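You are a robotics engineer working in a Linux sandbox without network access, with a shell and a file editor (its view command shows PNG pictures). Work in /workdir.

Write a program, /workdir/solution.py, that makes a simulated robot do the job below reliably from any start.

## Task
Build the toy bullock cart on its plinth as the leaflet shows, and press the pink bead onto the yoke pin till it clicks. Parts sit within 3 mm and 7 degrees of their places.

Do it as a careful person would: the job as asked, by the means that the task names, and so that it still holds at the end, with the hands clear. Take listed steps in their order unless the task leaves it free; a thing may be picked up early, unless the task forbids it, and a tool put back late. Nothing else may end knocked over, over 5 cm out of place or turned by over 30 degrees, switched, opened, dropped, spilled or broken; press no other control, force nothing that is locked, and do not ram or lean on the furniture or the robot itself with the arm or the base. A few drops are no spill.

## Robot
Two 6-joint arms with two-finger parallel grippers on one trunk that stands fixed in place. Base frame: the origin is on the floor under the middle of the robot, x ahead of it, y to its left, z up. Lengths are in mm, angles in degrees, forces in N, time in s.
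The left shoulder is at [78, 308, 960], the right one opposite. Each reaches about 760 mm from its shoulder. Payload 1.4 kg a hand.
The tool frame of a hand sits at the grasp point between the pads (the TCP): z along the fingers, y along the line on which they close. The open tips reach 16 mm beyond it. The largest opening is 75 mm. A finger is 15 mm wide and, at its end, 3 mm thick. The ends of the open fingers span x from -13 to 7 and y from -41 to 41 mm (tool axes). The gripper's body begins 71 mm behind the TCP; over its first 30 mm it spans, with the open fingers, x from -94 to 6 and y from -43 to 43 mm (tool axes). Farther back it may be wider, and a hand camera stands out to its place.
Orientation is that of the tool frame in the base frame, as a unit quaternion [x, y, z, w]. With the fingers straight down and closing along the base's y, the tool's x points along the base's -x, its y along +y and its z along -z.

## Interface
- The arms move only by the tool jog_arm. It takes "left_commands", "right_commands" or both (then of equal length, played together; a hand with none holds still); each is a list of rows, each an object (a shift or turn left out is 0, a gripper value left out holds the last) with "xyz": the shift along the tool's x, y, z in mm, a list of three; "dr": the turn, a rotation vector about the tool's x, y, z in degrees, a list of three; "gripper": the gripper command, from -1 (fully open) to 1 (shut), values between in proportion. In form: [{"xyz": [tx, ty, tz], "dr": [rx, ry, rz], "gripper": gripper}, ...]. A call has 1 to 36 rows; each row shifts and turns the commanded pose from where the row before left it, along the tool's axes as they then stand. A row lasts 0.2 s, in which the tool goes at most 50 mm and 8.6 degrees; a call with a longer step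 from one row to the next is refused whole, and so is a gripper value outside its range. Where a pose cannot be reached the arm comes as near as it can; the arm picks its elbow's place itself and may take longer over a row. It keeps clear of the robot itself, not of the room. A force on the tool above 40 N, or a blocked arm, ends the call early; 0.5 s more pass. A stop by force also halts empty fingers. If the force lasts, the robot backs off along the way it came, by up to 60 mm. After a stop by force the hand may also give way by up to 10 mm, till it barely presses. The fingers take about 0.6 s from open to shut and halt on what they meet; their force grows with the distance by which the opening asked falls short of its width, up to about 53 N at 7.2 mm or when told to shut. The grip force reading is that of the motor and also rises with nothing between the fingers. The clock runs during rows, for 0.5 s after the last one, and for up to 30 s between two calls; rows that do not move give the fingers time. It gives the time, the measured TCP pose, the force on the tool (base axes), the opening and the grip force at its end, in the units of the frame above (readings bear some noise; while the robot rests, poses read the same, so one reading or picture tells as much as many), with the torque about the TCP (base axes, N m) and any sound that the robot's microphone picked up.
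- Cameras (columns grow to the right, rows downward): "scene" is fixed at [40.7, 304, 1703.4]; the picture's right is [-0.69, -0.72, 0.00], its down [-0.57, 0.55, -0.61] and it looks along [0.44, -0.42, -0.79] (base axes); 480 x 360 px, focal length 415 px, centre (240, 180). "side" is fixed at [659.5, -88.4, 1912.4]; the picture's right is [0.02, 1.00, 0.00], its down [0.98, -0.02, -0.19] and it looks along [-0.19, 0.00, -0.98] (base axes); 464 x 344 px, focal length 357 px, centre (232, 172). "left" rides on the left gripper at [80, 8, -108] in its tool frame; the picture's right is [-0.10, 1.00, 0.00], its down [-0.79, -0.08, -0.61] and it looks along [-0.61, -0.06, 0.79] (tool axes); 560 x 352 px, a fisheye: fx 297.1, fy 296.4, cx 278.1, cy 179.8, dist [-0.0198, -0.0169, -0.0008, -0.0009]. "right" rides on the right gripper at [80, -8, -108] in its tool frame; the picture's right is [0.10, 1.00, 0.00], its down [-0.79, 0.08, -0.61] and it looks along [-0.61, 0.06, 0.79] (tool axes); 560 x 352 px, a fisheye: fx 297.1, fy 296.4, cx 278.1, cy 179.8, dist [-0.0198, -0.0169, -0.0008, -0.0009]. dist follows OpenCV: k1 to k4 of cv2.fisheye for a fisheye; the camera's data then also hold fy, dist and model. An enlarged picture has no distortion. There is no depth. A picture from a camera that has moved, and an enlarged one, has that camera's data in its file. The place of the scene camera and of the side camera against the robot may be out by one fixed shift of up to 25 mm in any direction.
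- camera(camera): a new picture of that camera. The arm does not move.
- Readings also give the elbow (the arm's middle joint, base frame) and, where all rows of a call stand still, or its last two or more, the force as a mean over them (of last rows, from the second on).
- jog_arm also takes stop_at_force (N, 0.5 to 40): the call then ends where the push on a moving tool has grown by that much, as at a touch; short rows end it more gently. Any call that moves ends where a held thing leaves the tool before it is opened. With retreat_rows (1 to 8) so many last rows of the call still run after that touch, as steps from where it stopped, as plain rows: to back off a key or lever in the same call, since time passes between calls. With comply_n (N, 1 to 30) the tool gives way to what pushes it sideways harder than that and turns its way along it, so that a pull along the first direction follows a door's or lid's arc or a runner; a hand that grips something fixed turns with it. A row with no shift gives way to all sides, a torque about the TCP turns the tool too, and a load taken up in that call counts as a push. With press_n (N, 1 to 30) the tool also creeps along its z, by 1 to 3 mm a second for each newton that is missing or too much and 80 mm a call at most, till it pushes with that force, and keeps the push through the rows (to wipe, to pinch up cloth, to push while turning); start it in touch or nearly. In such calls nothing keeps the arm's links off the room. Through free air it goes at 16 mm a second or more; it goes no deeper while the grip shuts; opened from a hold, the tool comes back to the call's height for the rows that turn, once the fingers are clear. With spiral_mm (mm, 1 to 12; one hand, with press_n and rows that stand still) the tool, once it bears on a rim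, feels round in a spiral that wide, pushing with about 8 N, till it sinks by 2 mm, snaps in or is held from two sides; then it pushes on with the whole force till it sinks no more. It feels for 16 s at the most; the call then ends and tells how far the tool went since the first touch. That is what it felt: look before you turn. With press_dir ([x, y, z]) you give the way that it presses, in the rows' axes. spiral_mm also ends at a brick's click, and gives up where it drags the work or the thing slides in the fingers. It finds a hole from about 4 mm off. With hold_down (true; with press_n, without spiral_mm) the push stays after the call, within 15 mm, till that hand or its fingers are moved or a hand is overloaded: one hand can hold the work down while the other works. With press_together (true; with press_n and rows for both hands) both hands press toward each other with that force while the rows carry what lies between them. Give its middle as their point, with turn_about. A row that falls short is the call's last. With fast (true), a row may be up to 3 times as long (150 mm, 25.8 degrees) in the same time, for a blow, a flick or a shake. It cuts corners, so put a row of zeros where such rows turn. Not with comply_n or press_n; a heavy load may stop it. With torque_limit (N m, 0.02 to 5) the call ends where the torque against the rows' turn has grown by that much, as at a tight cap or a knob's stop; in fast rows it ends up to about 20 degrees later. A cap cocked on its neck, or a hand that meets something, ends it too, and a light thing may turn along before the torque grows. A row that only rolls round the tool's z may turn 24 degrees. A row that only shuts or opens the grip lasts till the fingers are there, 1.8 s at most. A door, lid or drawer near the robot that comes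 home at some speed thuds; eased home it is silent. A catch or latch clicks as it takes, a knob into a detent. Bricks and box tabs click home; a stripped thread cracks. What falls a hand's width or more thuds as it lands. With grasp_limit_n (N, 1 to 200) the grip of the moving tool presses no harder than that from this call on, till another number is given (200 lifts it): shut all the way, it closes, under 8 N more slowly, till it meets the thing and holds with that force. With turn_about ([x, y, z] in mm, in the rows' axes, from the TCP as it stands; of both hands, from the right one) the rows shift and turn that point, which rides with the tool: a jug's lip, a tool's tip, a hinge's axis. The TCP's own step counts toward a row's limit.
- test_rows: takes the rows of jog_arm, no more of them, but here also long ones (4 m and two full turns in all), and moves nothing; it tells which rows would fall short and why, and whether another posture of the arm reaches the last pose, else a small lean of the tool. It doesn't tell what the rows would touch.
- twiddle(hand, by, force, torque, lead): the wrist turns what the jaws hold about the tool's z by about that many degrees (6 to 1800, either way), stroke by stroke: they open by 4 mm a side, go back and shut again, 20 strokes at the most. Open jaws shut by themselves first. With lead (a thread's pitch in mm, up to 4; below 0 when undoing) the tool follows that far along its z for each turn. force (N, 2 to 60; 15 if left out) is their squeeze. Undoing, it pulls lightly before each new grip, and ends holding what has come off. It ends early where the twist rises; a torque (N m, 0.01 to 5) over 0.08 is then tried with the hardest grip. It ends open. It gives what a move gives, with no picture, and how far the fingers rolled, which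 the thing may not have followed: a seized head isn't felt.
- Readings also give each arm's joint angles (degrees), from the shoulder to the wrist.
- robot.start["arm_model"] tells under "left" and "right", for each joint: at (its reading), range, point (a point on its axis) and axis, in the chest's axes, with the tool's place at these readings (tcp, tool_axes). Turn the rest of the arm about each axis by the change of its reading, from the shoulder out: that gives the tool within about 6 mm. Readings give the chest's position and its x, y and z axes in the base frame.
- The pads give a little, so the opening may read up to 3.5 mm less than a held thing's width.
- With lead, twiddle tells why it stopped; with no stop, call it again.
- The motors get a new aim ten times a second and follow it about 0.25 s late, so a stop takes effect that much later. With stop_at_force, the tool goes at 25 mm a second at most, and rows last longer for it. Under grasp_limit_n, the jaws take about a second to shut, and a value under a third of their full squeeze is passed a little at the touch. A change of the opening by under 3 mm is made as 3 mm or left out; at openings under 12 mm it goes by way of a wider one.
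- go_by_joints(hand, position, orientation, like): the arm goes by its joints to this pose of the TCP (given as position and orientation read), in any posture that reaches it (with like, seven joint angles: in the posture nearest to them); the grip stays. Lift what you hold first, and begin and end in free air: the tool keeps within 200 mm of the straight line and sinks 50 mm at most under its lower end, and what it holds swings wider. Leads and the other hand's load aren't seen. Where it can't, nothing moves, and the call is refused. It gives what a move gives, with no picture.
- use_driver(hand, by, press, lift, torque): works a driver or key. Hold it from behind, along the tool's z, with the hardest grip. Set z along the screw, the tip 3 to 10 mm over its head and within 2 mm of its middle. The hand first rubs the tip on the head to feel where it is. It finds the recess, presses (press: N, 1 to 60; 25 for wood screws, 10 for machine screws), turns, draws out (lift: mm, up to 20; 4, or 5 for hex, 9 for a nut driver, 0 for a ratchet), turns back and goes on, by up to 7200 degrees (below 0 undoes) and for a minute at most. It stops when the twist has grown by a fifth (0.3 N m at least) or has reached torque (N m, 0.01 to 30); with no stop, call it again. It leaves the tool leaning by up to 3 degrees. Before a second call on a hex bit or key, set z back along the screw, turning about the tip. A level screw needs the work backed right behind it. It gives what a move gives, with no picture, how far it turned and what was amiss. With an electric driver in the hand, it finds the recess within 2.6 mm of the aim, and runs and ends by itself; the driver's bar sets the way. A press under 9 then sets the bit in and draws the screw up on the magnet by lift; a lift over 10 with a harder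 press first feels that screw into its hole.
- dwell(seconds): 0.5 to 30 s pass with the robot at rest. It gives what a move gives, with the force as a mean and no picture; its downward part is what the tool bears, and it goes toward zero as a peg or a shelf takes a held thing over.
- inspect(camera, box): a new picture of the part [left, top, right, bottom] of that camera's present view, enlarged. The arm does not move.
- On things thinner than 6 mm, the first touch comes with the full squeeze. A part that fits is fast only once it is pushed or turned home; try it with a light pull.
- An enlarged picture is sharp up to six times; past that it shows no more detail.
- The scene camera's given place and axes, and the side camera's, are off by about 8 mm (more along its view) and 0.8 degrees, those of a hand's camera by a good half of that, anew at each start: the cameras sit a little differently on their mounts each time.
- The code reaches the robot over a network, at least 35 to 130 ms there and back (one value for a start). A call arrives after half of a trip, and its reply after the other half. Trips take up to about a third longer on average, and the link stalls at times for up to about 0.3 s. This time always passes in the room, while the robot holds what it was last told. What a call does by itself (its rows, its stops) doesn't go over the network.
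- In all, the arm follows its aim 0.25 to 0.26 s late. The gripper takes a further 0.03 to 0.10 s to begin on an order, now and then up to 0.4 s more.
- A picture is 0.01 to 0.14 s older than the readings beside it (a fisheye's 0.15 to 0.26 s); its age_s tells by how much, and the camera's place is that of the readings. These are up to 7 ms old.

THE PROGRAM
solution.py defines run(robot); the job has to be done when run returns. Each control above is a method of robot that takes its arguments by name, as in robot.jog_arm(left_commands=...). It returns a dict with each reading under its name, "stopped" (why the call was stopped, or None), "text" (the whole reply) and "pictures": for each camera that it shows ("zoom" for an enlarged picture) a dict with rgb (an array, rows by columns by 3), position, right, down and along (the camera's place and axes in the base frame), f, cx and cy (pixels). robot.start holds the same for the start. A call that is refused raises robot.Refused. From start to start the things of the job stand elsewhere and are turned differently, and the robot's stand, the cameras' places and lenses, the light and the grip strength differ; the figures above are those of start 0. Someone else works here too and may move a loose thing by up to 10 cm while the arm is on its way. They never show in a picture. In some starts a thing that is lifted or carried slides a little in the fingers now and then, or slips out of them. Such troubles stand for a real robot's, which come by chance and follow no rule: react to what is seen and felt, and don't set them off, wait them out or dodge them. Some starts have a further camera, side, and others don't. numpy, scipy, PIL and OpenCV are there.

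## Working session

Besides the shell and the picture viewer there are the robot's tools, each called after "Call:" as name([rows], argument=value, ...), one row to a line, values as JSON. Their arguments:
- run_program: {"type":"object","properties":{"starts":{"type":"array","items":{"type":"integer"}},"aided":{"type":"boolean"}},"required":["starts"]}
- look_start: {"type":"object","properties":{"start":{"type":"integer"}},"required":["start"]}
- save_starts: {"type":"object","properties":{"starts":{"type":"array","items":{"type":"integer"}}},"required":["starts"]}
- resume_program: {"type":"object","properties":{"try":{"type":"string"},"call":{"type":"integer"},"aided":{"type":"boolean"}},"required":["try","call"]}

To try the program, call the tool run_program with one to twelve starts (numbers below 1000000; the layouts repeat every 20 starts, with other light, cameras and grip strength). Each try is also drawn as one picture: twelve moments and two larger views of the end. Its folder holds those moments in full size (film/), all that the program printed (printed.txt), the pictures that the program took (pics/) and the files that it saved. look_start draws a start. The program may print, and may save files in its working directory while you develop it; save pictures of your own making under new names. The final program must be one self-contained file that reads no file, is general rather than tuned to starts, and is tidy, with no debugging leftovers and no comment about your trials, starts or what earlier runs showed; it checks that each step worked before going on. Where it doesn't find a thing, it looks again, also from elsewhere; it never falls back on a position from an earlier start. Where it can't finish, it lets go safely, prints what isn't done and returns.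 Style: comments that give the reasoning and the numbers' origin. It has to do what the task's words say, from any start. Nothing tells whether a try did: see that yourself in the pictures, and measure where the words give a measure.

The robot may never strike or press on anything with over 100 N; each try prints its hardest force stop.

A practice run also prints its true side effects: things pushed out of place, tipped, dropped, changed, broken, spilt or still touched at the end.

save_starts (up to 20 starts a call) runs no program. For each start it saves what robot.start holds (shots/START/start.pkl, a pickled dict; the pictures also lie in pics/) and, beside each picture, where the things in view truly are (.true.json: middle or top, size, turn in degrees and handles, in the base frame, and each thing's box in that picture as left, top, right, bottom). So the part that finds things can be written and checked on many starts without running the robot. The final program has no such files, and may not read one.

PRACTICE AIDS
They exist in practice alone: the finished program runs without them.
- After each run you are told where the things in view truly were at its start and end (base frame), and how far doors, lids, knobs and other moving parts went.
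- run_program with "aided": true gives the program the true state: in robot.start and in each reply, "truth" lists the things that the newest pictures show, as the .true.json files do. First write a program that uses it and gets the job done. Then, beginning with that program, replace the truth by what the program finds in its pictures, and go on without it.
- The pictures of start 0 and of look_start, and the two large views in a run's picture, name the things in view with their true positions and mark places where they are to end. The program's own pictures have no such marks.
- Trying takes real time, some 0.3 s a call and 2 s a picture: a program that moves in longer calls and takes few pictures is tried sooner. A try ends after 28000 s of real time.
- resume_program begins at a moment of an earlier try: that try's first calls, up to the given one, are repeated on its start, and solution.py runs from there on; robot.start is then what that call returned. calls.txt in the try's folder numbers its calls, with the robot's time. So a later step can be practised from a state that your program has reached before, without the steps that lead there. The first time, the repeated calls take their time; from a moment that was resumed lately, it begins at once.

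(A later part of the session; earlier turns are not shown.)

```bash
cd /workdir; cat st.py | head -30; python st.py 032_start46 032_start59 | cut -c1-220
```

```text
import sys,re
for r in sys.argv[1:]:
    L=open('runs/%s/log.txt'%r).read().split('\n'); print('==',r); last=None; pend=False
    def short(l):
        m=re.search(r'miss (\[\[.*?\]\]) was .*?\]\] (\[.*?\]) sd (.*)',l); import numpy as np
        return '%s %s'%(np.round(np.mean(eval(m[1]),0),1).tolist(),re.sub(' +',' ',m[2]))
    for l in L:
        n=l[1:l.find(' ')]
        if '   miss' in l: last=l; continue
        if any(k in l for k in ('] fit ','stabbed','slid','wiggled','pressed','TROUBLE','CHECKPOINT')):
            if last: print('        seen',last[1:last.find(' ')],short(last)); last=None
            if 'CHECKP' in l: continue
            print(n,re.sub(' +',' ',l[l.find(']')+1:])[:120])
== 032_start46
56  fit bullock at [ 370. -145. 749.] z [-0.27 0.09 -0.96] q [ 18. 36. 99. 60. 6. 107.]
        seen 65 [-0.6, 5.2, 12.8] [ 1.4 -0.1 -0.1]
67  stabbed [[-1.13, -0.17, 0.51], [-1.13, -0.15, 0.5]] lag [-0. 1.1 -0.5 -1.4 -0.1 0. ]
        seen 73 [0.7, 0.5, 0.5] [-0. 0.1 0.1]
107  TROUBLE the fingers do not get round the bullock
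142  TROUBLE the bullock is not between the fingers
174  fit bullock at [ 446. -148. 750.] z [ 0.51 -0.04 -0.86] q [ 36. 28. 119. 5. -21. -60.]
        seen 190 [-1.1, 1.2, 8.2] [ 0.8 -0.8 0.1]
191  stabbed [[0.49, 0.08, 1.03], [0.5, -0.03, -0.5]] lag [ 0.1 1.4 -0.1 -1.2 0. 0.1]
        seen 197 [-6.9, 9.9, 1.7] [10.6 3. 6.1]
197  TROUBLE the bullock does not sit right
206  fit bullock at [ 457. -144. 750.] z [-0. -0.13 -0.99] q [ 30. 47. 80. 55. -8. -65.]
        seen 226 [-1.6, 2.2, 15.5] [ 0.6 -0.2 -0.1]
228  stabbed [[0.61, -2.75, -1.6], [0.62, -2.72, -2.8]] lag [-0.1 1. -0.2 -1.2 0. -0.1]
        seen 266 [-1.2, 3.6, 11.3] [ 0.9 0.4 -0.1]
268  stabbed [[-4.48, 7.33, -0.8], [-4.48, 7.5, -0.17]] lag [ 0. 0.7 0.3 -0.5 0. 0. ]
        seen 282 [0.1, 3.1, 9.3] [ 0.7 -1.7 -1.2]
286  stabbed [[-1.94, 4.44, 0.78], [-1.9, 4.13, -1.48]] lag [-0. 1.2 -0.5 -0.7 -0. -0.1]
        seen 292 [-2.1, 0.1, -0.3] [-2.5 5. 0.8]
292  TROUBLE the bullock does not sit right
292  TROUBLE giving up on bullock
302  fit bed at [409. -14. 808.] z [ 0.35 -0.01 -0.94] q [-48. 37. 92. 37. 14. -44.]
        seen 323 [1.2, 0.7, 13.8] [0.7 0.1 0.1]
325  stabbed [[1.01, 0.39, -1.23], [1.02, 0.23, -0.18]] lag [ 0. 1.4 0.8 -0.7 -0. 0. ]
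        seen 331 [0.5, 0.7, -0.7] [-1. -0.1 -0. ]
339  fit wheel at [370. -14. 798.] z [-0. -0.09 -1. ] q [-52. 37. 86. 52. -4. 42.]
        seen 349 [-0.1, 3.3, 44.5] [0.3 0.4 1.5]
350  stabbed [[-0.65, -2.85, 32.83]] lag [ 0.5 1.5 -1.4 0.4 -0.2 0.6]
        seen 352 [-0.2, 0.1, 34.4] [-1.1 0.9 0.7]
357  slid [[-1.91, -0.51, 18.58]] lane [[-0.8, -0.7, 17.6], [-0.9, -0.8, 17.6]] lag [ 0.2 1.2 -0.8 0.6 -0.9 0.3]
        seen 359 [-0.3, -0.4, 18.4] [0.4 1. 0.2]
360  slid [[-0.17, 0.4, 2.77]] lane [[-0.3, 0.1, 2.1], [-0.6, -0.1, 2.1]] lag [ 0.3 0.9 -0.3 0.3 -0.7 0.4]
        seen 362 [-0.2, 0.1, 2.9] [ 0.2 -0.4 0.1]
363  slid [[-0.59, 0.06, -1.28]] lane [[-0.6, 0.2, -1.7], [-0.7, 0.1, -1.7]] lag [ 0.4 0.9 -0.3 -1.5 0.6 0.6]
        seen 369 [0.5, -0.2, 0.9] [-0.4 0. 0.3]
385  fit wheel at [450. -14. 799.] z [ 0.03 -0.65 -0.76] q [-27. 48. 72. 38. -37. 57.]
        seen 396 [2.5, 3.0, 47.9] [-1.1 -0.9 -1.2]
397  stabbed [[-0.15, -0.75, 29.64]] lag [-0.4 -1.2 0.6 -0.6 1. -0.9]
        seen 399 [-0.4, -0.0, 30.7] [-1.5 -3.2 -0.3]
402  slid [[1.22, 0.8, 12.79]] lane [[-1.5, 0.0, 12.7], [-1.8, 0.2, 12.7]] lag [-0.3 -1.6 1.2 -1.2 1. -0.8]
        seen 404 [-1.5, -0.5, 12.3] [-0.1 2.9 -0.8]
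408  slid [[0.65, -0.69, 1.36]] lane [[0.1, -1.5, 1.7], [0.5, -1.5, 1.7]] lag [-0.6 -1.2 0.9 -0.5 0.8 -1. ]
        seen 414 [-0.4, 0.5, 1.4] [-0. -0.3 -1.9]
424  fit linchpin at [351. -14. 803.] z [ 0.29 0.15 -0.94] q [-61. 39. 92. 47. 20. 90.]
        seen 438 [1.1, 2.1, 17.5] [ 1.5 -0.3 0.8]
440  stabbed [[-0.74, -0.16, -0.27]] lag [-0.1 1.2 0.6 -0.7 -0. 0.1]
        seen 446 [0.7, -0.3, -0.2] [-0.6 -4.9 0.4]
452  fit linchpin at [468. -15. 805.] z [-0.24 -0.88 -0.4 ] q [-21. 54. 73. 42. -67. 80.]
        seen 463 [0.7, 2.3, 19.4] [ 1. -0.2 -0.4]
464  stabbed [[-0.13, 0.53, 0.74]] lag [-0. 1. -0.2 -1.6 0. -0.1]
        seen 470 [0.4, 0.1, -0.4] [-0.2 -4. -0.2]
479  fit driver at [409. -36. 816.] z [-0.17 0.76 -0.62] q [14. 37. 97. 44. 50. 88.]
        seen 494 [-0.6, 2.4, 15.5] [0.5 0. 0.3]
495  stabbed [[-2.43, -1.22, 1.56]] lag [-0.1 1.5 -0. -1. -0.6 -0.1]
        seen 497 [-0.2, -0.1, 3.2] [-0.4 -0.8 0.2]
498  wiggled [[0.04, -2.46, -0.61]]
        seen 504 [-0.0, -0.1, 0.2] [-0.1 0.2 0.3]
532  fit churn at [410. 7. 816.] z [ 0.7 -0.43 -0.58] q [ 58. 43. 87. 44. -58. 83.]
        seen 548 [-2.4, 2.0, 17.9] [ 0.4 -0.6 0.5]
549  stabbed [[-0.62, -0.54, 5.48]] lag [-0.1 1.8 1.2 -1.7 0.2 0. ]
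550  wiggled [[-1.54, -2.14, -0.86]]
        seen 556 [-0.0, 0.0, 0.4] [0.3 0.3 0.7]
563  fit yellow stake at [385. -13. 816.] z [ 0.08 -0.05 -1. ] q [ 51. 34. 88. 56. -7. -102.]
        seen 575 [-1.3, 0.8, 17.0] [ 0.4 0.4 -2.3]
579  stabbed [[-1.08, -0.52, 5.79]] lag [-0.1 2. 1.1 -1.6 -0. -0.1]
580  wiggled [[-0.53, -1.24, 0.52]]
        seen 586 [0.1, 0.0, 0.0] [-0.2 0.4 -4.1]
594  fit yellow stake at [431. -14. 816.] z [ 0.23 0.21 -0.95] q [ 39. 39. 77. 45. -1. -10.]
        seen 609 [-1.3, 1.5, 18.6] [ 0.3 -0.7 -0.3]
613  stabbed [[-0.75, 0.04, 0.75]] lag [ 0. 1.4 0.7 -0.8 -0.1 0. ]
        seen 619 [0.0, -0.0, 0.4] [ 0.1 0.2 -0.3]
629  fit red stake at [431. -58. 816.] z [-0.04 0.07 -1. ] q [27. 42. 73. 64. 2. 83.]
        seen 642 [-0.8, 0.2, 12.4] [-0.9 -0.9 -0.5]
646  stabbed [[-1.35, 0.04, -0.77]] lag [-0.1 1.3 0.8 -0.6 -0.1 -0.2]
        seen 652 [0.1, 0.5, 0.2] [ 0.4 0.1 -1.9]
660  fit red stake at [386. 29. 815.] z [-0.06 0.09 -0.99] q [ 49. 47. 65. 66. 5. -73.]
        seen 670 [-0.1, 2.4, 18.8] [-0.4 1.1 -0.5]
673  stabbed [[-1.25, 0.31, -0.69]] lag [-0. 1.4 0.5 -0.4 0. -0. ]
        seen 679 [0.1, 0.1, 0.3] [-0.2 0. 0.1]
693  fit red stake at [432. 30. 815.] z [ 0.19 0.26 -0.95] q [ 42. 46. 65. 50. 4. -19.]
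        seen 701 [1.5, 0.5, 13.6] [-0.1 -1.1 -0. ]
704  stabbed [[-0.49, -0.27, 0.2]] lag [ 0. 1.2 1. -1. -0.2 -0.1]
        seen 710 [0.1, 0.2, 0.3] [0.3 0.3 0.1]
718  fit red stake at [387. -58. 816.] z [-0.07 0.29 -0.96] q [24. 29. 98. 50. 16. 97.]
        seen 730 [-0.5, 2.0, 15.1] [-0.3 -0.2 -0.3]
731  stabbed [[-0.65, 0.01, -0.92]] lag [ 0. 1.3 0.9 -0.8 -0.1 0. ]
        seen 737 [-0.2, 0.2, 0.2] [ 0.1 0.5 -0.4]
745  fit rail at [387. -13. 855.] z [-0.01 0.11 -0.99] q [ 44. 40. 71. 64. 4. -49.]
        seen 760 [-0.2, 0.6, 15.9] [-0.9 0.7 0. ]
761  stabbed [[-0.9, 0.93, 3.85], [-0.89, 0.89, 4.71]] lag [ 0. 1.6 0.4 -0.5 -0. 0. ]
        seen 763 [-0.8, 0.6, 4.6] [-0.7 0.4 -0. ]
764  slid [[0.28, -0.1, 1.89], [0.28, -0.18, 2.69]] lag [ 0.3 -0.1 0.2 -0.6 -0.9 0.8]
        seen 770 [0.2, -0.0, 0.4] [-0.4 -0. -0.1]
796  fit rail at [431. -15. 855.] z [ 0.01 0.11 -0.99] q [ 41. 49. 55. 71. 1. -51.]
        seen 826 [0.3, 0.0, 15.8] [ 0.8 -0.2 -0. ]
828  stabbed [[0.75, -0.8, 3.59], [0.75, -0.82, 2.98]] lag [ 0. 1.7 -0. -0.6 -0. 0. ]
        seen 830 [0.6, -0.8, 3.3] [ 0.5 -0.6 0.1]
831  slid [[-1.01, -0.42, -0.12], [-1.01, -0.97, -0.03]] lag [-0.4 1.4 0.4 -0.7 0.9 -0.5]
        seen 837 [0.1, -0.1, 0.2] [-0.1 0.1 0.3]
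848  TROUBLE the fingers closed to 0 mm on the yoke, not to 13 mm
852  TROUBLE there is no way to take the yoke to its place
865  TROUBLE audit bullock
867  TROUBLE there is no way to take the yoke to its place
872  TROUBLE the right arm does not reach
872  TROUBLE giving up on yoke
899  fit bead at [ 406. -180. 821.] z [ 0.4 -0.69 -0.6 ] q [-53. 42. 92. -7. -7. 6.]
        seen 913 [0.6, 1.6, 18.4] [ 0.5 -1. -0.5]
919  stabbed [[0.6, -0.34, 0.94]] lag [ 0.1 1.2 1. -1.3 0. -0. ]
        seen 925 [0.8, 0.3, 2.0] [ 0.6 -3.7 -1.2]
932  fit bead at [ 407. -180. 822.] z [-0.05 0.1 -0.99] q [10. 29. 99. 52. 7. 67.]
933  pressed 11 [[1.31, 0.21, -0.4]] True
934  pressed 14 [[1.01, 0.08, -1.57]] False
        seen 938 [0.6, 0.1, 1.3] [ 0.1 -3.6 -1. ]
== 032_start59
37  TROUBLE the fingers do not get round the bead
98  fit bullock at [522. -99. 749.] z [ 0.23 0.17 -0.96] q [20. 48. 78. 36. 5. 52.]
        seen 107 [3.3, 1.8, 13.8] [ 0.6 -0.5 -0.2]
112  stabbed [[0.08, 0.78, 3.67], [0.08, 0.61, 4.6]] lag [ 0.1 1.4 -0.2 -2.1 -0.2 -0. ]
114  wiggled [[-0.96, -0.13, -0.7], [-0.94, -0.07, 0.77]]
        seen 120 [0.3, -0.3, 0.6] [ 0.2 0.1 -0.3]
146  TROUBLE the bullock slipped out of the right hand
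172  fit bullock at [561. -34. 750.] z [ 0.39 0.03 -0.92] q [29. 58. 60. 39. -9. 60.]
        seen 226 [4.5, 0.2, 14.6] [ 0.5 0.1 -0.3]
227  TROUBLE the bullock can not be lined up
249  fit bullock at [562. -35. 750.] z [ 0.54 -0.06 -0.84] q [ 30. 53. 69. 28. -19. 59.]
        seen 283 [0.4, 1.0, 9.0] [ 1.6 -0.2 -0. ]
284  stabbed [[0.14, 1.61, 4.29], [0.14, 1.61, 4.22]] lag [-0. 1.8 -0.1 -1. -0.1 -0. ]
286  wiggled [[-1.32, 0.68, 1.99], [-1.32, 0.82, 2.25]]
        seen 288 [0.1, -0.2, 2.3] [ 1.4 0.2 -0.4]
289  wiggled [[0.15, -1.06, -0.57], [0.15, -0.25, -0.1]]
        seen 295 [0.3, 0.2, 0.1] [ 0. 0.4 -0.3]
307  fit bed at [427. 2. 806.] z [ 0.17 0.27 -0.95] q [ -46. 57. 55. 73. 20. -105.]
        seen 315 [2.0, -0.2, 17.6] [-0.1 0.3 0. ]
319  stabbed [[1.18, -1.09, 5.82], [1.2, -1.04, 8.02]] lag [ 0.1 2.3 1.3 -1.7 -0. -0. ]
320  wiggled [[-1.53, -2.65, -1.0], [-1.46, -2.11, 2.91]]
        seen 322 [0.4, -1.0, 3.1] [0.1 1.3 0.2]
323  slid [[2.09, -0.82, 1.47], [2.09, -1.1, 1.07]] lag [ 0. -1.6 2.3 -1.9 0.8 0.8]
        seen 329 [0.2, -0.2, 0.9] [-0. -0. 0.2]
335  fit wheel at [449. 37. 799.] z [ 0.15 -0.08 -0.99] q [-29. 46. 70. 54. 3. 3.]
        seen 349 [-0.2, 0.4, 47.2] [1. 0.1 0.3]
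350  stabbed [[-0.96, 1.79, 33.07]] lag [-0.5 -1.6 1.2 -0.7 0.1 -0.7]
        seen 352 [-0.7, 0.6, 34.0] [ 0.3 1.9 -0.1]
360  slid [[4.45, 0.02, 19.62]] lane [[1.4, 0.4, 19.7], [1.3, 0.2, 19.7]] lag [-0.6 1.6 -1.1 1.1 0.9 -0.7]
        seen 362 [0.3, 0.6, 20.0] [ 0.4 -0.4 0.2]
365  slid [[0.41, -0.24, 3.75]] lane [[1.6, -0.3, 3.4], [1.5, -0.4, 3.4]] lag [-0.3 1.3 -0.5 0.5 -0.8 -0.4]
        seen 367 [0.4, 0.3, 4.7] [-0.3 -0.1 0. ]
370  slid [[-0.99, 0.33, -0.72]] lane [[-0.1, -0.1, -1.0], [-0.1, -0.3, -1.0]] lag [-0.4 -1.3 0. 1. -0.9 -0.5]
        seen 376 [-0.4, 0.4, 0.7] [ 0.1 -0.1 -0.7]
384  fit wheel at [406. -32. 799.] z [ 0.24 -0.14 -0.96] q [-49. 46. 71. 48. 8. -16.]
        seen 396 [-0.0, -0.8, 46.0] [-0.7 -0.7 -1.4]
399  stabbed [[-0.28, 0.41, 32.82]] lag [ 0.4 -1.2 0.5 -0.3 -0.2 0.5]
        seen 401 [0.4, -0.2, 33.6] [-0. 0.6 -0.1]
407  slid [[-1.44, 1.62, 17.08]] lane [[1.4, 1.2, 16.6], [1.5, 1.1, 16.6]] lag [ 0.3 -1.6 1. -0.7 -1. 0.5]
        seen 409 [0.3, 0.1, 17.0] [ 0.2 -1.8 0.1]
415  slid [[-0.02, -0.87, 0.82]] lane [[1.0, -0.7, 0.7], [0.9, -0.8, 0.7]] lag [ 0.2 -1.3 0.5 -0.7 -0.6 0.5]
        seen 421 [0.2, 0.1, 1.0] [0.4 0.1 1.2]
421  TROUBLE there is no way to take the linchpin to its place
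432  fit linchpin at [461. 53. 804.] z [-0.04 -0.07 -1. ] q [-24. 53. 61. 68. -4. -81.]
        seen 442 [3.0, 1.0, 21.3] [ 1.3 -1. -0.5]
449  stabbed [[5.49, 0.2, -0.49]] lag [ 0. 1.5 0.6 0.6 0.1 -0.1]
        seen 464 [5.0, -0.0, 19.1] [ 0.1 -2.4 4.9]
466  stabbed [[0.37, -0.59, 1.4]] lag [ 0. 1.7 0.5 -0.6 0.1 0.1]
        seen 468 [0.2, -0.3, 4.0] [ 0.7 -0.4 2.8]
469  slid [[0.22, -1.49, -0.67]] lag [ 0.2 -1.3 1. -1.1 -0.4 -0.9]
        seen 475 [0.8, -0.5, -0.1] [-0.6 -4.8 -0.1]
489  fit linchpin at [397. -48. 804.] z [ 0.26 0.19 -0.95] q [-57. 51. 70. 61. 18. 94.]
        seen 507 [2.0, -1.4, 15.8] [-0.9 -1.3 2. ]
512  stabbed [[1.32, -1.3, -1.36]] lag [ 0. 1.1 0.9 -0.5 -0.1 0. ]
        seen 518 [0.4, -0.2, -0.4] [ 0.4 -4.4 6.8]
534  fit driver at [447. -9. 815.] z [ 0.28 0.93 -0.23] q [ 23. 34. 128. -54. 49. -15.]
        seen 561 [-0.1, 2.3, 17.1] [ 2.1 -0.2 2.9]
563  stabbed [[-0.54, -0.3, 1.15]] lag [-0. 1.5 -1.1 -0.8 0. -0. ]
        seen 569 [0.2, 0.1, -0.2] [-0.3 0.4 1.9]
589  fit churn at [409. 14. 815.] z [ 0.7 -0.42 -0.57] q [ 58. 45. 81. 50. -57. 89.]
        seen 606 [1.7, 0.5, 14.1] [ 0.7 -1. -1.3]
608  stabbed [[-1.15, -0.31, -0.59]] lag [-0.1 1.2 0.9 -1.2 0. -0.1]
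        seen 614 [-0.0, -0.1, 0.6] [-0.1 0.5 -1.8]
626  fit yellow stake at [415. -17. 815.] z [ 0.5 0.12 -0.86] q [ 43. 27. 99. 24. -14. 24.]
        seen 642 [0.8, 2.2, 17.2] [-0.4 0.2 0.3]
643  stabbed [[0.17, 0.3, -0.27]] lag [ 0.1 1.4 0.5 -0.5 -0. 0. ]
        seen 649 [0.1, -0.1, -0.0] [-0.6 0.5 0.3]
659  fit yellow stake at [438. 21. 815.] z [-0.07 0.32 -0.94] q [ 40. 52. 54. 63. 16. -61.]
        seen 694 [-0.7, 2.0, 15.5] [-0.6 -0.3 -2. ]
696  stabbed [[-0.52, 0.41, 1.77]] lag [-0. 1.8 0.4 -0.6 0. -0. ]
        seen 698 [-0.5, 0.4, 3.5] [-1.6 -0.2 -2.2]
699  wiggled [[-0.68, -0.79, -1.23]]
        seen 705 [-0.1, 0.0, 0.4] [ 0.1 0.5 -2.1]
714  fit red stake at [378. 6. 815.] z [ 0.1 -0.05 -0.99] q [ 53. 40. 78. 60. -7. -96.]
        seen 729 [1.1, 1.5, 16.0] [-0.5 1.2 0.9]
731  stabbed [[-1.34, 1.24, 1.39]] lag [-0.2 1.1 1.5 -1.4 0.1 -0.2]
        seen 737 [0.0, 0.1, 0.5] [-0. 0.5 1.3]
745  fit red stake at [452. -39. 815.] z [-0.02 0.09 -1. ] q [ 28. 45. 70. 62. 5. 103.]
        seen 755 [1.8, 0.5, 14.8] [-0.7 -1.5 1.6]
757  stabbed [[-0.26, 1.26, 0.15]] lag [ 0. 1. 1.4 -1.2 -0.1 0. ]
        seen 763 [0.0, -0.1, -0.0] [-0.6 0.3 1.3]
773  fit red stake at [401. 44. 815.] z [-0.07 0.33 -0.94] q [ 45. 47. 65. 55. 17. -58.]
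        seen 792 [3.2, 1.5, 15.4] [-1.5 -0.4 -4.2]
794  stabbed [[-0.16, 3.32, 6.7]] lag [-0.1 1.8 1.4 -1.1 -0. -0.1]
795  wiggled [[-6.54, 9.37, 4.77]]
        seen 813 [-0.8, 1.5, 15.6] [-0.6 0.5 0.2]
815  stabbed [[0.16, 1.29, 5.75]] lag [ 0. 1.7 1.4 -1.5 -0. 0.1]
816  wiggled [[-1.9, -0.3, 1.53]]
        seen 818 [-0.2, 0.1, 2.9] [-0.9 0.8 0.9]
819  wiggled [[-0.13, 0.33, -0.54]]
        seen 825 [0.2, 0.2, 0.2] [ 0. -0. 1.1]
833  fit red stake at [475. -1. 816.] z [ 0.31 0.08 -0.95] q [37. 51. 57. 52. -7. 22.]
        seen 853 [1.2, 1.4, 18.6] [0.1 1. 3. ]
860  stabbed [[-0.63, 0.93, -1.54]] lag [ 0. 1.5 0.2 -0.2 -0.2 0. ]
        seen 866 [-0.1, 0.4, 0.0] [0.6 0.6 3.1]
874  fit rail at [411. -16. 855.] z [ 0.08 -0.08 -0.99] q [ 48. 40. 73. 64. -7. -101.]
        seen 899 [1.3, -0.1, 16.0] [-1.2 0.1 -0.2]
903  stabbed [[-0.54, 1.5, 3.1], [-0.53, 1.11, 4.31]] lag [-0.1 1.3 1.1 -0.9 0. -0.1]
        seen 905 [-0.0, 0.8, 4.4] [-1.4 0.5 0.3]
906  slid [[1.33, -0.35, 2.66], [1.34, -0.03, 1.84]] lag [-0. -0.7 1.1 -1.2 -0.2 0.4]
        seen 912 [0.5, -0.4, 0.4] [-0.9 0.2 0. ]
945  fit rail at [437. 22. 855.] z [ 0.29 -0.2 -0.94] q [ 53. 51. 59. 67. -22. -96.]
        seen 963 [0.4, 0.6, 18.8] [0.5 0.9 0.1]
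967  stabbed [[-0.59, -1.89, 0.92], [-0.57, -1.75, 2.59]] lag [ 0. 1.5 0.3 -0.9 -0. 0. ]
        seen 973 [0.0, -0.1, 0.5] [-0.6 0.1 0.2]
1004  fit yoke at [567. -83. 815.] z [ 0.15 0.29 -0.94] q [ 20. 56. 52. 56. 13. -35.]
        seen 1058 [0.5, -1.6, 23.6] [-0.3 -3.4 -0.2]
1059  TROUBLE the yoke can not be lined up
1060  fit yoke at [567. -84. 815.] z [ 0.16 0.28 -0.95] q [ 21. 56. 51. 57. 12. -38.]
        seen 1078 [-0.1, 0.4, 20.4] [ 0.4 -0.6 -0.1]
1081  stabbed [[1.93, -0.2, 11.87], [1.94, -0.17, 11.52]] lag [-0.1 1.2 2. -1.7 0. -0. ]
1082  wiggled [[-0.94, 0.46, -0.62], [-0.94, 0.71, -0.37]]
        seen 1088 [-0.1, 0.4, 0.0] [ 0. -0.2 -0. ]
1100  fit bead at [567. -85. 822.] z [ 0.22 -0.9 -0.37] q [-26. 56. 73. -4. -47. 26.]
        seen 1116 [0.4, 0.2, 12.8] [-1.8 1.4 -0.5]
1117  stabbed [[0.18, 0.14, 3.39]] lag [-0. 1.6 -0.1 -1.1 0. -0. ]
        seen 1119 [-0.1, 0.0, 4.6] [-4.3 2.1 -0.4]
1120  slid [[1.68, -1.54, 3.7]] lag [-0.5 -1.2 1.4 -0.7 2.3 0.9]
        seen 1126 [-0.0, -0.1, 1.7] [-1.9 0.5 -0.7]
1140  fit bead at [567. -83. 822.] z [ 0.37 0.36 -0.86] q [ 22. 49. 65. 35. 12. -18.]
1141  pressed 11 [[-1.3, -0.28, -3.33]] True
1142  pressed 14 [[-3.44, 0.63, -5.51]] False
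        seen 1146 [0.2, -0.5, 0.8] [-2.5 -0. -0.4]
```

View /workdir/runs/032_start59/film.png

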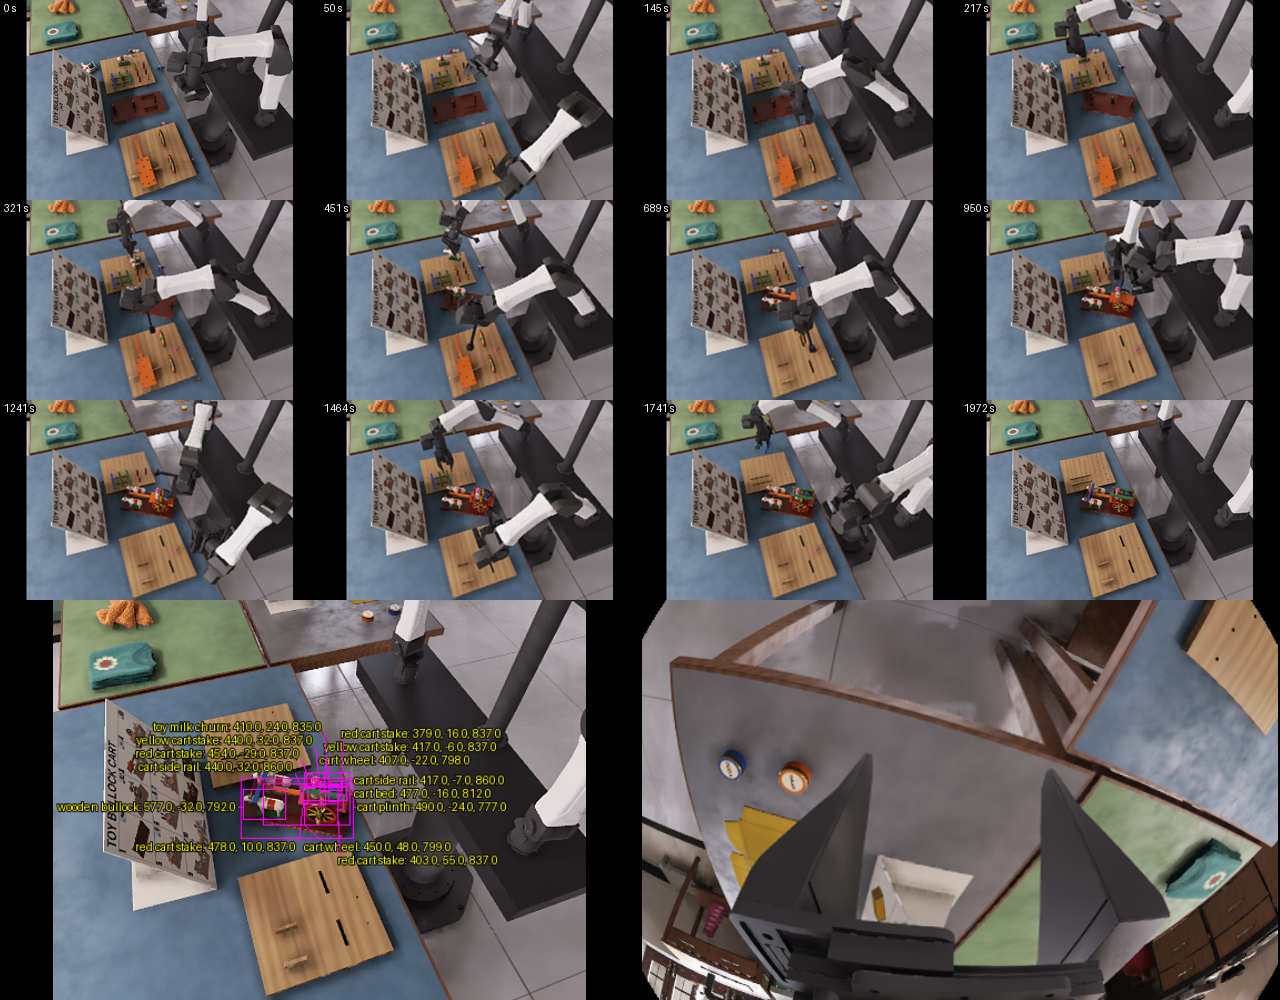

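```bash
cd /workdir && awk -F'[][ ]' '$2>=74 && $2<=300' runs/032_start46/log.txt | grep -v "trim\|views\|opening\|tightness" | cut -c1-200 | sed 's/  */ /g' | head -190
```

```text
[75 176/341] look right j0 bullo 0.70
[77 178/345] look right j0 bullo 0.63
[80 181/349] look right j0 bullo 0.62
[80 181/349] grasp error [ 0.9 -1. -0.7] [ 0.7 2.1 -1.7]
[81 183/351] width 5.9
[83 185/355] look right j0 bullo 0.10
[83 185/355] roll 0 of -47 0.1 left -137.0
[83 185/355] look right j0 bullo 0.09
[83 185/355] roll -8 of -47 0.09 left -129.1
[83 185/355] look right j0 bullo 0.11
[83 185/355] roll -16 of -47 0.11 left -121.6
[83 185/356] look right j0 bullo 0.10
[83 185/356] roll -23 of -47 0.1 left -113.5
[83 185/356] look right j1 bullo 0.55
[83 185/356] roll -31 of -47 0.55 left -89.4
[83 185/356] look right j0 bullo 0.65
[83 185/356] roll -39 of -47 0.65 left -88.5
[83 185/356] look right j0 bullo 0.67
[83 185/356] roll -47 of -47 0.67 left -88.4
[83 185/356] put bullock at [566. -97. 753.] up [-0. -1. 0.] z [ 0.29 0.03 -0.96]
[85 192/367] look right j0 bullo 0.77
[89 197/377] look right j0 bullo 0.75
[89 197/379] pick bullock right cost 22.7 via w 6.8 at [ 539. -122. 767.] z [-0.02 0.58 -0.81] grasp [-24. 13. 26.] q [ 14. 60. 64. 48. 35. -78.]
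[91 204/388] look right j0 bullo 0.77
[93 207/394] look right j1 bullo 0.70
[95 210/398] nudge blocked [ 0. 1.6 -0.1 0.2 0. 0. ]
[97 211/401] look right j3 bullo 0.78
[104 219/413] look right j3 bullo 0.76
[106 223/417] nudge blocked [ 0.3 0.7 -0.3 3.4 -0.6 0.1]
[107 224/418] TROUBLE the fingers do not get round the bullock
[109 227/422] CHECKPOINT 109 1
[111 230/427] look right j0 bullo 0.06
[111 230/427] find bullock True (array([641., -25., 753.]), array([ 0.14, -0.99, 0.01])) ['8748 0.78 4291']
[111 230/431] pick bullock right cost 22.3 via w 28.2 at [617. -36. 764.] z [ 0.55 0.28 -0.79] grasp [-11. 11. 50.] q [25. 65. 58. 17. 1. 18.]
[113 239/441] look right j0 bullo 0.74
[115 242/445] look right j0 bullo 0.66
[120 247/453] look right j0 bullo 0.66
[121 249/454] grasp error [ 0.5 0.9 -0.5] [-0.1 2.6 -2. ]
[122 250/455] width 25.7
[123 252/458] put bullock at [607. -23. 740.] up [0. 0. 1.] z [ 0.34 0.92 -0.2 ]
[125 257/468] look right j0 bullo 0.78
[129 264/477] look right j0 bullo 0.16
[129 264/478] find bullock False ['4490 0.44 332', '4793 0.42 258']
[131 269/486] look left j0 bullo 0.07
[131 269/487] find bullock True (array([555., -43., 756.]), array([-0.73, -0.68, 0.09])) ['7474 0.65 2575', '5853 0.33 202']
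[131 269/488] pick bullock right cost 5.3 direct w 28.2 at [563. -70. 774.] z [ 0.57 0.55 -0.61] grasp [-14. -6. 57.] q [ 15. 50. 104. -27. 21. 52.]
[133 276/497] look right j0 bullo 0.15
[133 276/498] find bullock True (array([569., -44., 753.]), array([-0.58, -0.81, 0.01])) ['8344 0.76 3315', '6223 0.40 369']
[133 276/501] pick bullock right cost 13.5 via w 6.8 at [573. -28. 765.] z [ 0.43 0.6 -0.68] grasp [ 20. -12. 27.] q [ 25. 54. 85. -4. 21. -26.]
[136 290/514] look right j0 bullo 0.71
[138 293/519] look right j3 bullo 0.75
[140 296/523] nudge blocked [0. 0.9 0. 1.8 0.5 0.2]
[142 297/526] look right j0 bullo 0.18
[142 297/526] TROUBLE the bullock is not between the fingers
[146 304/535] look right j0 plint 0.71 bullo 0.80 bullo 0.14
[146 304/535] CHECKPOINT 146 1
[148 309/542] look right j0 wheel 0.12 bullo 0.09
[148 309/543] find bullock True (array([607., -2., 754.]), array([-0.31, -0.95, 0.03])) ['9604 0.76 4453']
[148 309/545] pick bullock right cost 15.6 via w 28.2 at [622. -14. 765.] z [ 0.64 -0.01 -0.77] grasp [ -4. -11. 50.] q [ 30. 70. 49. 23. -18. 43.]
[150 318/553] look right j0 bullo 0.68
[152 320/557] look right j0 bullo 0.62
[156 326/561] grasp error [-1. -0.9 0.2] [-0.6 2.2 0.1]
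[157 327/563] width 25.8
[158 329/566] put bullock at [593. 3. 740.] up [0. 0. 1.] z [ 0.35 0.92 -0.2 ]
[160 336/578] look right j0 bullo 0.78
[164 342/588] look right j0 bullo 0.80
[164 342/589] pick bullock right cost 1.0 direct w 28.3 at [592. 2. 790.] z [ 0.43 0.26 -0.86] grasp [-3. -2. 50.] q [ 37. 58. 69. 18. -6. -87.]
[166 345/593] look right j0 bullo 0.78
[168 348/596] look right j0 bullo 0.75
[172 352/601] look right j0 bullo 0.73
[172 352/601] grasp error [-1.3 -0.2 -1.1] [-0. -2.1 -0.2]
[173 354/603] width 25.7
[174 356/606] fit bullock at [ 446. -148. 750.] z [ 0.51 -0.04 -0.86] q [ 36. 28. 119. 5. -21. -60.]
[174 356/606] rooms [19.4 18.2 17.7 20. ] [0. 0. 0. 0.]
[176 359/613] look right j1 plint 0.50 bullo 0.78
[176 359/613] miss [[-3.88, 4.0, 20.22], [-3.85, 2.57, 21.81]] was [[-4.9, -5.6, 27.0], [-4.9, -7.1, 26.8]] [-4.6 1.3 1.3] sd [0.43 0.47 1.02]
[178 367/628] look left j3 plint 0.55 bullo 0.28 bullo 0.69
[178 367/628] miss [[-4.66, -2.57, 29.16], [-4.61, -4.87, 30.39]] was [[-3.8, 4.9, 20.2], [-3.7, 3.6, 21.8]] [-0.3 1. 1.9] sd [2.14 0.59 1.28]
[183 373/639] look right j1 tray 0.32 plint 0.60 bullo 0.17 bullo 0.76
[183 373/639] miss [[-1.44, 3.97, 21.55], [-1.41, 5.97, 21.44]] was [[-3.0, 5.4, 19.6], [-3.0, 5.5, 20.3]] [ 2.2 -0.1 -1.7] sd [0.43 0.51 1.26]
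[184 373/642] look left j1 plint 0.69 bullo 0.21 bullo 0.66
[184 373/642] miss [[-0.88, 3.01, 20.12], [-0.84, 5.32, 19.97]] was [[-1.4, 4.0, 21.5], [-1.4, 6.0, 21.4]] [ 1.8 -0.2 -2. ] sd [1.08 0.36 0.65]
[186 378/651] look left j0 plint 0.75 bullo 0.20 bullo 0.67
[186 378/651] miss [[-0.54, 3.69, 19.65], [-0.51, 5.66, 19.39]] was [[-1.3, 3.6, 20.5], [-1.3, 5.9, 20.5]] [ 2. -0.2 -1.7] sd [0.73 0.29 0.24]
[189 381/657] look right j0 plint 0.72 bullo 0.19 bullo 0.76
[189 381/657] miss [[-1.1, 1.47, 9.37], [-1.1, 1.3, 8.85]] was [[-1.1, 0.8, 8.8], [-1.1, 0.9, 7.6]] [ 1.3 -0.4 0.2] sd [0.26 0.29 0.96]
[190 381/659] look left j0 plint 0.74 bullo 0.19 bullo 0.61
[190 381/659] miss [[-1.07, 1.22, 8.66], [-1.06, 1.1, 7.68]] was [[-1.1, 1.5, 9.4], [-1.1, 1.3, 8.9]] [ 0.8 -0.8 0.1] sd [0.35 0.22 0.2 ]
[191 383/662] stabbed [[0.49, 0.08, 1.03], [0.5, -0.03, -0.5]] lag [ 0.1 1.4 -0.1 -1.2 0. 0.1]
[192 383/664] look right j0 plint 0.50 bullo 0.76
[192 383/664] miss [[0.57, 7.37, -3.98], [0.66, 7.09, -7.46]] was [[0.5, 0.1, 1.0], [0.5, -0.0, -0.5]] [-2. -2.9 0.2] sd [0.37 0.44 0.87]
[193 383/666] look left j1 plint 0.66 bullo 0.20 bullo 0.58
[193 383/666] miss [[1.48, 0.89, 1.51], [1.5, 0.46, -0.01]] was [[0.6, 7.4, -4.0], [0.7, 7.1, -7.5]] [-0.1 -1.3 0.4] sd [1.41 0.5 0.32]
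[196 388/673] look right j1 tray 0.24 plint 0.64 bullo 0.68
[196 388/673] miss [[1.59, 4.9, -1.7], [1.62, 5.03, -3.72]] was [[-0.0, 0.2, 0.8], [0.0, -0.2, 0.8]] [-2.6 -1.7 -0.2] sd [0.45 0.57 1.15]
[197 388/676] look left j3 plint 0.71 bullo 0.22 bullo 0.50
[197 388/676] miss [[-7.15, 13.71, 0.26], [-6.67, 6.15, 3.09]] was [[1.6, 4.9, -1.7], [1.6, 5.0, -3.7]] [10.6 3. 6.1] sd [2.38 0.79 0.66]
[197 388/676] TROUBLE the bullock does not sit right
[197 388/676] CHECKPOINT 197 1
[199 392/681] look right j0 plint 0.11 bullo 0.10 bullo 0.09
[199 392/681] find bullock True (array([ 446., -162., 794.]), array([0. , 0.01, 1. ])) ['8007 0.78 4405']
[199 392/682] pick bullock right cost 0.3 direct w 27.3 at [ 446. -155. 802.] z [-0. -0.11 -0.99] grasp [ 8. -0. 51.] q [ 30. 46. 82. 55. -7. -60.]
[201 395/686] look right j0 plint 0.06 bullo 0.17 bullo 0.75
[203 398/690] look right j0 plint 0.04 bullo 0.17 bullo 0.71
[204 400/692] grasp error [-0.1 -0.4 0.6] [ 0.3 -1.4 1. ]
[205 401/694] width 26.4
[206 403/697] fit bullock at [ 457. -144. 750.] z [-0. -0.13 -0.99] q [ 30. 47. 80. 55. -8. -65.]
[206 403/697] rooms [19.4 18.2 17.7 20. ] [0. 0. 0. 0.]
[208 404/700] look right j0 tray 0.00 plint 0.63 bullo 0.38 bullo 0.73
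[208 404/700] miss [[-6.25, 12.95, 28.28], [-6.21, 12.36, 26.22]] was [[-1.7, 2.8, 31.4], [-1.7, 2.7, 32.0]] [-0.2 -1.7 0.5] sd [0.44 0.46 1.06]
[210 407/707] look left j3 plint 0.74 bullo 0.22 bullo 0.69
[210 407/707] miss [[-6.28, 12.0, 33.44], [-6.27, 10.83, 33.74]] was [[-6.6, 13.6, 28.6], [-6.5, 12.9, 26.6]] [0.9 0.3 1. ] sd [2.31 0.34 0.75]
[214 412/717] look right j3 plint 0.69 bullo 0.57
[214 412/717] miss [[-3.4, 5.48, 0.7], [-3.39, 6.28, 1.88]] was [[-2.2, 3.5, 15.1], [-2.2, 3.6, 15.6]] [-5.8 1. -0.6] sd [0.39 0.36 0.65]
[215 412/721] look left j3 stake 0.31 plint 0.20 bullo 0.45 bullo 0.44
[215 412/721] miss [[-19.33, 16.09, 0.77], [-16.69, 14.16, 19.43]] was [[-3.4, 5.5, 0.7], [-3.4, 6.3, 1.9]] [ 1.3 15.9 1.5] sd [2.86 0.56 0.86]
[217 418/732] look left j1 stake 0.40 plint 0.37 bullo 0.18
[217 418/732] miss [[-21.28, 13.62, -3.16], [-18.81, 12.83, 15.0]] was [[-20.0, 15.8, 0.8], [-17.4, 13.8, 19.4]] [ 0.5 15.5 0.6] sd [3.55 3.02 2.37]
[220 424/743] look right j3 plint 0.76 bullo 0.35
[220 424/743] miss [[19.9, -1.28, 11.95], [22.52, -0.07, -6.72]] was [[-0.6, 2.0, 10.7], [-0.6, 2.0, 11.5]] [ -5.6 -15.9 -1.8] sd [0.44 0.51 1.11]
[221 424/747] look left j3 stake 0.44 stake 0.23 plint 0.38 bullo 0.64
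[221 424/747] miss [[16.22, 0.96, 23.03], [19.35, 0.66, 2.63]] was [[19.9, -1.3, 11.9], [22.5, -0.1, -6.7]] [ -5. -17.5 -0.5] sd [2.3 1.21 0.5 ]
[225 432/758] look right j0 tray 0.13 plint 0.73 bullo 0.61
[225 432/758] miss [[-1.53, 2.11, 15.83], [-1.53, 2.73, 16.21]] was [[-3.9, 5.1, 19.6], [-3.9, 5.2, 19.8]] [ 0.6 0.3 -0.5] sd [0.35 0.35 0.58]
[226 432/762] look left j0 stake 0.42 plint 0.36 bullo 0.58
[226 432/762] miss [[-1.59, 2.14, 15.6], [-1.59, 2.27, 15.32]] was [[-1.5, 2.1, 15.8], [-1.5, 2.7, 16.2]] [ 0.6 -0.2 -0.1] sd [0.38 0.31 0.26]
[228 436/768] stabbed [[0.61, -2.75, -1.6], [0.62, -2.72, -2.8]] lag [-0.1 1. -0.2 -1.2 0. -0.1]
[229 436/770] look right j0 plint 0.71 bullo 0.70
[229 436/770] miss [[2.19, -4.85, -3.83], [2.2, -5.36, -4.32]] was [[0.6, -2.8, -1.6], [0.6, -2.7, -2.8]] [-2.9 -0.4 0.4] sd [0.41 0.46 0.89]
[230 436/772] look left j0 stake 0.40 plint 0.34 bullo 0.56
[230 436/772] miss [[2.43, -4.81, -2.5], [2.44, -5.54, -3.2]] was [[2.2, -4.8, -3.8], [2.2, -5.4, -4.3]] [-2.1 -0.6 0.6] sd [0.4 0.33 0.27]
[232 439/777] look right j0 plint 0.75 bullo 0.66
[232 439/777] miss [[2.62, -1.95, 12.54], [2.63, -2.87, 11.35]] was [[2.8, -5.6, 17.7], [2.8, -6.3, 16.9]] [-3.9 -1. 0.7] sd [0.43 0.45 0.93]
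[233 439/780] look left j0 tray 0.41 stake 0.43 stake 0.40 plint 0.37 bullo 0.57
[233 439/780] miss [[3.19, -1.26, 15.75], [3.2, -2.06, 14.66]] was [[2.6, -2.0, 12.5], [2.6, -2.9, 11.3]] [-2.3 -0.9 0.7] sd [0.4 0.33 0.26]
[235 446/793] look left j3 plint 0.11 bullo 0.63
[235 446/793] miss [[0.51, 4.69, 24.98], [0.56, 2.51, 23.78]] was [[2.9, -0.8, 16.8], [2.9, -1.6, 15.8]] [ 5.4 -0.9 1.9] sd [1.29 1.91 1.79]
[241 455/806] look right j1 plint 0.65 bullo 0.73
[241 455/806] miss [[-0.16, -6.91, 5.08], [-0.12, -4.57, 4.79]] was [[-1.9, 2.0, 14.6], [-1.9, 2.0, 13.6]] [-6.6 -0.1 -2. ] sd [0.44 0.47 0.89]
[242 455/810] look left j3 plint 0.16 bullo 0.60
[242 455/810] miss [[-1.07, 1.87, 15.81], [-1.05, 3.02, 15.01]] was [[-0.2, -6.9, 5.1], [-0.1, -4.6, 4.8]] [ 1. -0.7 -1. ] sd [1.33 1.94 1.93]
[249 464/824] look right j1 plint 0.64 bullo 0.57
[249 464/824] miss [[-0.27, -7.11, 3.67], [-0.22, -4.91, 2.28]] was [[-1.6, 2.3, 12.5], [-1.6, 2.4, 11.9]] [-5. -1.1 -1.9] sd [0.33 0.43 0.6 ]
[250 464/827] look left j1 plint 0.16 bullo 0.54
[250 464/827] miss [[0.63, 4.68, 9.77], [0.65, 5.2, 8.32]] was [[-0.3, -7.1, 3.7], [-0.2, -4.9, 2.3]] [-0.6 -1.2 -0.4] sd [0.89 1.17 1.12]
[252 467/832] look right j1 tray 0.11 plint 0.66 bullo 0.73
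[252 467/832] miss [[-1.04, -10.63, 2.87], [-1.04, -10.45, 2.45]] was [[-0.4, 1.8, 9.6], [-0.4, 1.6, 9.0]] [-7.1 -0.3 -0.2] sd [0.43 0.46 0.84]
[253 467/835] look left j1 plint 0.17 bullo 0.51
[253 467/835] miss [[1.68, 1.87, 7.1], [1.68, 1.7, 6.48]] was [[-1.0, -10.6, 2.9], [-1.0, -10.4, 2.5]] [-1.6 -0.5 0.1] sd [0.9 1.2 1.17]
[255 470/840] look right j1 plint 0.73 bullo 0.71
[255 470/840] miss [[-3.69, -9.85, 5.23], [-3.68, -9.43, 5.8]] was [[-0.8, 1.4, 9.2], [-0.8, 1.4, 9.2]] [-7.2 0.5 -0.3] sd [0.43 0.46 0.83]
[256 470/843] look left j1 tray 0.12 stake 0.29 plint 0.50 bullo 0.17 bullo 0.50
[256 470/843] miss [[-3.56, -7.14, 7.56], [-3.55, -6.29, 8.58]] was [[-3.7, -9.8, 5.2], [-3.7, -9.4, 5.8]] [-2. 0.9 -0.7] sd [0.73 1.1 1.13]
[259 474/849] look right j0 plint 0.71 bullo 0.55
[259 474/849] miss [[-0.8, 2.5, 6.97], [-0.8, 2.29, 7.0]] was [[-1.3, 2.5, 11.0], [-1.3, 2.5, 11.3]] [-1. 0. 0.2] sd [0.32 0.39 0.54]
[260 474/852] look left j1 tray 0.11 stake 0.43 stake 0.39 plint 0.49 bullo 0.16 bullo 0.56
[260 474/852] miss [[0.4, 2.99, 8.78], [0.4, 3.56, 8.26]] was [[-0.8, 2.5, 7.0], [-0.8, 2.3, 7.0]] [ 0.5 -0.4 -0.5] sd [0.75 1.08 1.1 ]
[265 481/862] look right j1 plint 0.74 bullo 0.73
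[265 481/862] miss [[-2.15, -0.17, 9.06], [-2.14, -0.81, 9.9]] was [[-1.5, 3.1, 11.9], [-1.5, 3.2, 12.6]] [-4.4 0.7 0.6] sd [0.44 0.45 0.84]
[266 481/864] look left j1 tray 0.10 stake 0.43 stake 0.41 plint 0.49 bullo 0.17 bullo 0.58
[266 481/864] miss [[-1.19, 3.56, 11.05], [-1.19, 3.67, 11.51]] was [[-2.1, -0.2, 9.1], [-2.1, -0.8, 9.9]] [ 0.9 0.4 -0.1] sd [0.75 1.1 1.11]
[268 485/870] stabbed [[-4.48, 7.33, -0.8], [-4.48, 7.5, -0.17]] lag [ 0. 0.7 0.3 -0.5 0. 0. ]
[269 485/871] look right j0 plint 0.74 bullo 0.71
[269 485/871] miss [[-4.9, 0.53, -4.4], [-4.89, -0.08, -3.22]] was [[-4.5, 7.3, -0.8], [-4.5, 7.5, -0.2]] [-5.8 1. 0.6] sd [0.41 0.48 0.89]
[270 485/874] look left j1 tray 0.13 stake 0.24 plint 0.43 bullo 0.17 bullo 0.55
[270 485/874] miss [[-3.08, 6.21, -1.8], [-3.07, 5.16, -1.14]] was [[-4.9, 0.5, -4.4], [-4.9, -0.1, -3.2]] [-1.2 0.5 0.9] sd [0.78 1.17 1.14]
[272 488/879] look right j0 plint 0.76 bullo 0.73
[272 488/879] miss [[-6.54, 6.26, 12.74], [-6.53, 5.65, 13.68]] was [[-4.8, 9.2, 15.6], [-4.8, 8.1, 16.4]] [-5.3 0.8 0.6] sd [0.41 0.45 0.91]
[273 488/882] look left j0 tray 0.11 stake 0.37 plint 0.45 bullo 0.14 bullo 0.44
[273 488/882] miss [[-5.78, 6.89, 13.95], [-5.76, 6.68, 15.74]] was [[-6.5, 6.3, 12.7], [-6.5, 5.6, 13.7]] [-4.6 1.5 0.2] sd [0.31 0.4 0.44]
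[276 493/888] look right j0 plint 0.58 bullo 0.64
[276 493/888] miss [[-0.14, 7.15, 16.54], [-0.13, 7.44, 16.65]] was [[-1.4, 5.9, 19.3], [-1.4, 6.2, 19.5]] [ 0.6 0.1 -0.2] sd [0.26 0.31 0.63]
[277 493/891] look left j3 plint 0.19 bullo 0.20 bullo 0.67
[277 493/891] miss [[0.09, 8.17, 27.06], [0.1, 8.78, 26.18]] was [[-0.1, 7.1, 16.5], [-0.1, 7.4, 16.7]] [ 6.6 -0.8 -0.5] sd [7.78 8.14 1.84]
[281 499/902] look right j1 plint 0.67 bullo 0.72
[281 499/902] miss [[-1.71, 0.68, 6.27], [-1.71, 1.01, 5.86]] was [[-1.4, 4.0, 13.1], [-1.4, 3.9, 11.2]] [-4.2 -0.3 -0.3] sd [0.45 0.46 0.92]
[282 499/905] look left j1 plint 0.53 bullo 0.17 bullo 0.53
[282 499/905] miss [[0.12, 2.32, 10.31], [0.16, 3.79, 8.31]] was [[-1.7, 0.7, 6.3], [-1.7, 1.0, 5.9]] [ 0.7 -1.7 -1.2] sd [0.76 1.13 1.12]
[286 506/914] stabbed [[-1.94, 4.44, 0.78], [-1.9, 4.13, -1.48]] lag [-0. 1.2 -0.5 -0.7 -0. -0.1]
[287 506/916] look right j0 plint 0.65 bullo 0.40 bullo 0.74
[287 506/916] miss [[-2.97, 1.22, -1.38], [-2.95, 0.08, -2.1]] was [[-1.9, 4.4, 0.8], [-1.9, 4.1, -1.5]] [-3.9 -0.6 0.9] sd [0.4 0.49 0.89]
[288 506/918] look left j1 plint 0.52 bullo 0.18 bullo 0.57
[288 506/918] miss [[-0.53, 3.25, 2.53], [-0.49, 3.49, 0.07]] was [[-3.0, 1.2, -1.4], [-3.0, 0.1, -2.1]] [-0.2 -2.1 -0.2] sd [0.78 1.12 1.11]
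[291 511/924] look right j0 plint 0.76 bullo 0.20 bullo 0.76
[291 511/924] miss [[-2.74, 0.25, -4.38], [-2.43, -0.6, 2.09]] was [[-0.0, -0.1, 1.3], [0.0, 0.1, 1.3]] [-2.6 5.4 0.8] sd [0.55 0.65 1.4 ]
[292 511/927] look left j1 plint 0.52 bullo 0.16 bullo 0.66
[292 511/927] miss [[-2.26, 0.45, -3.25], [-1.99, -0.32, 2.74]] was [[-2.7, 0.2, -4.4], [-2.4, -0.6, 2.1]] [-2.5 5. 0.8] sd [0.33 0.44 0.45]
[292 511/927] TROUBLE the bullock does not sit right
[292 511/927] TROUBLE giving up on bullock
[292 511/927] CHECKPOINT 292 1
```

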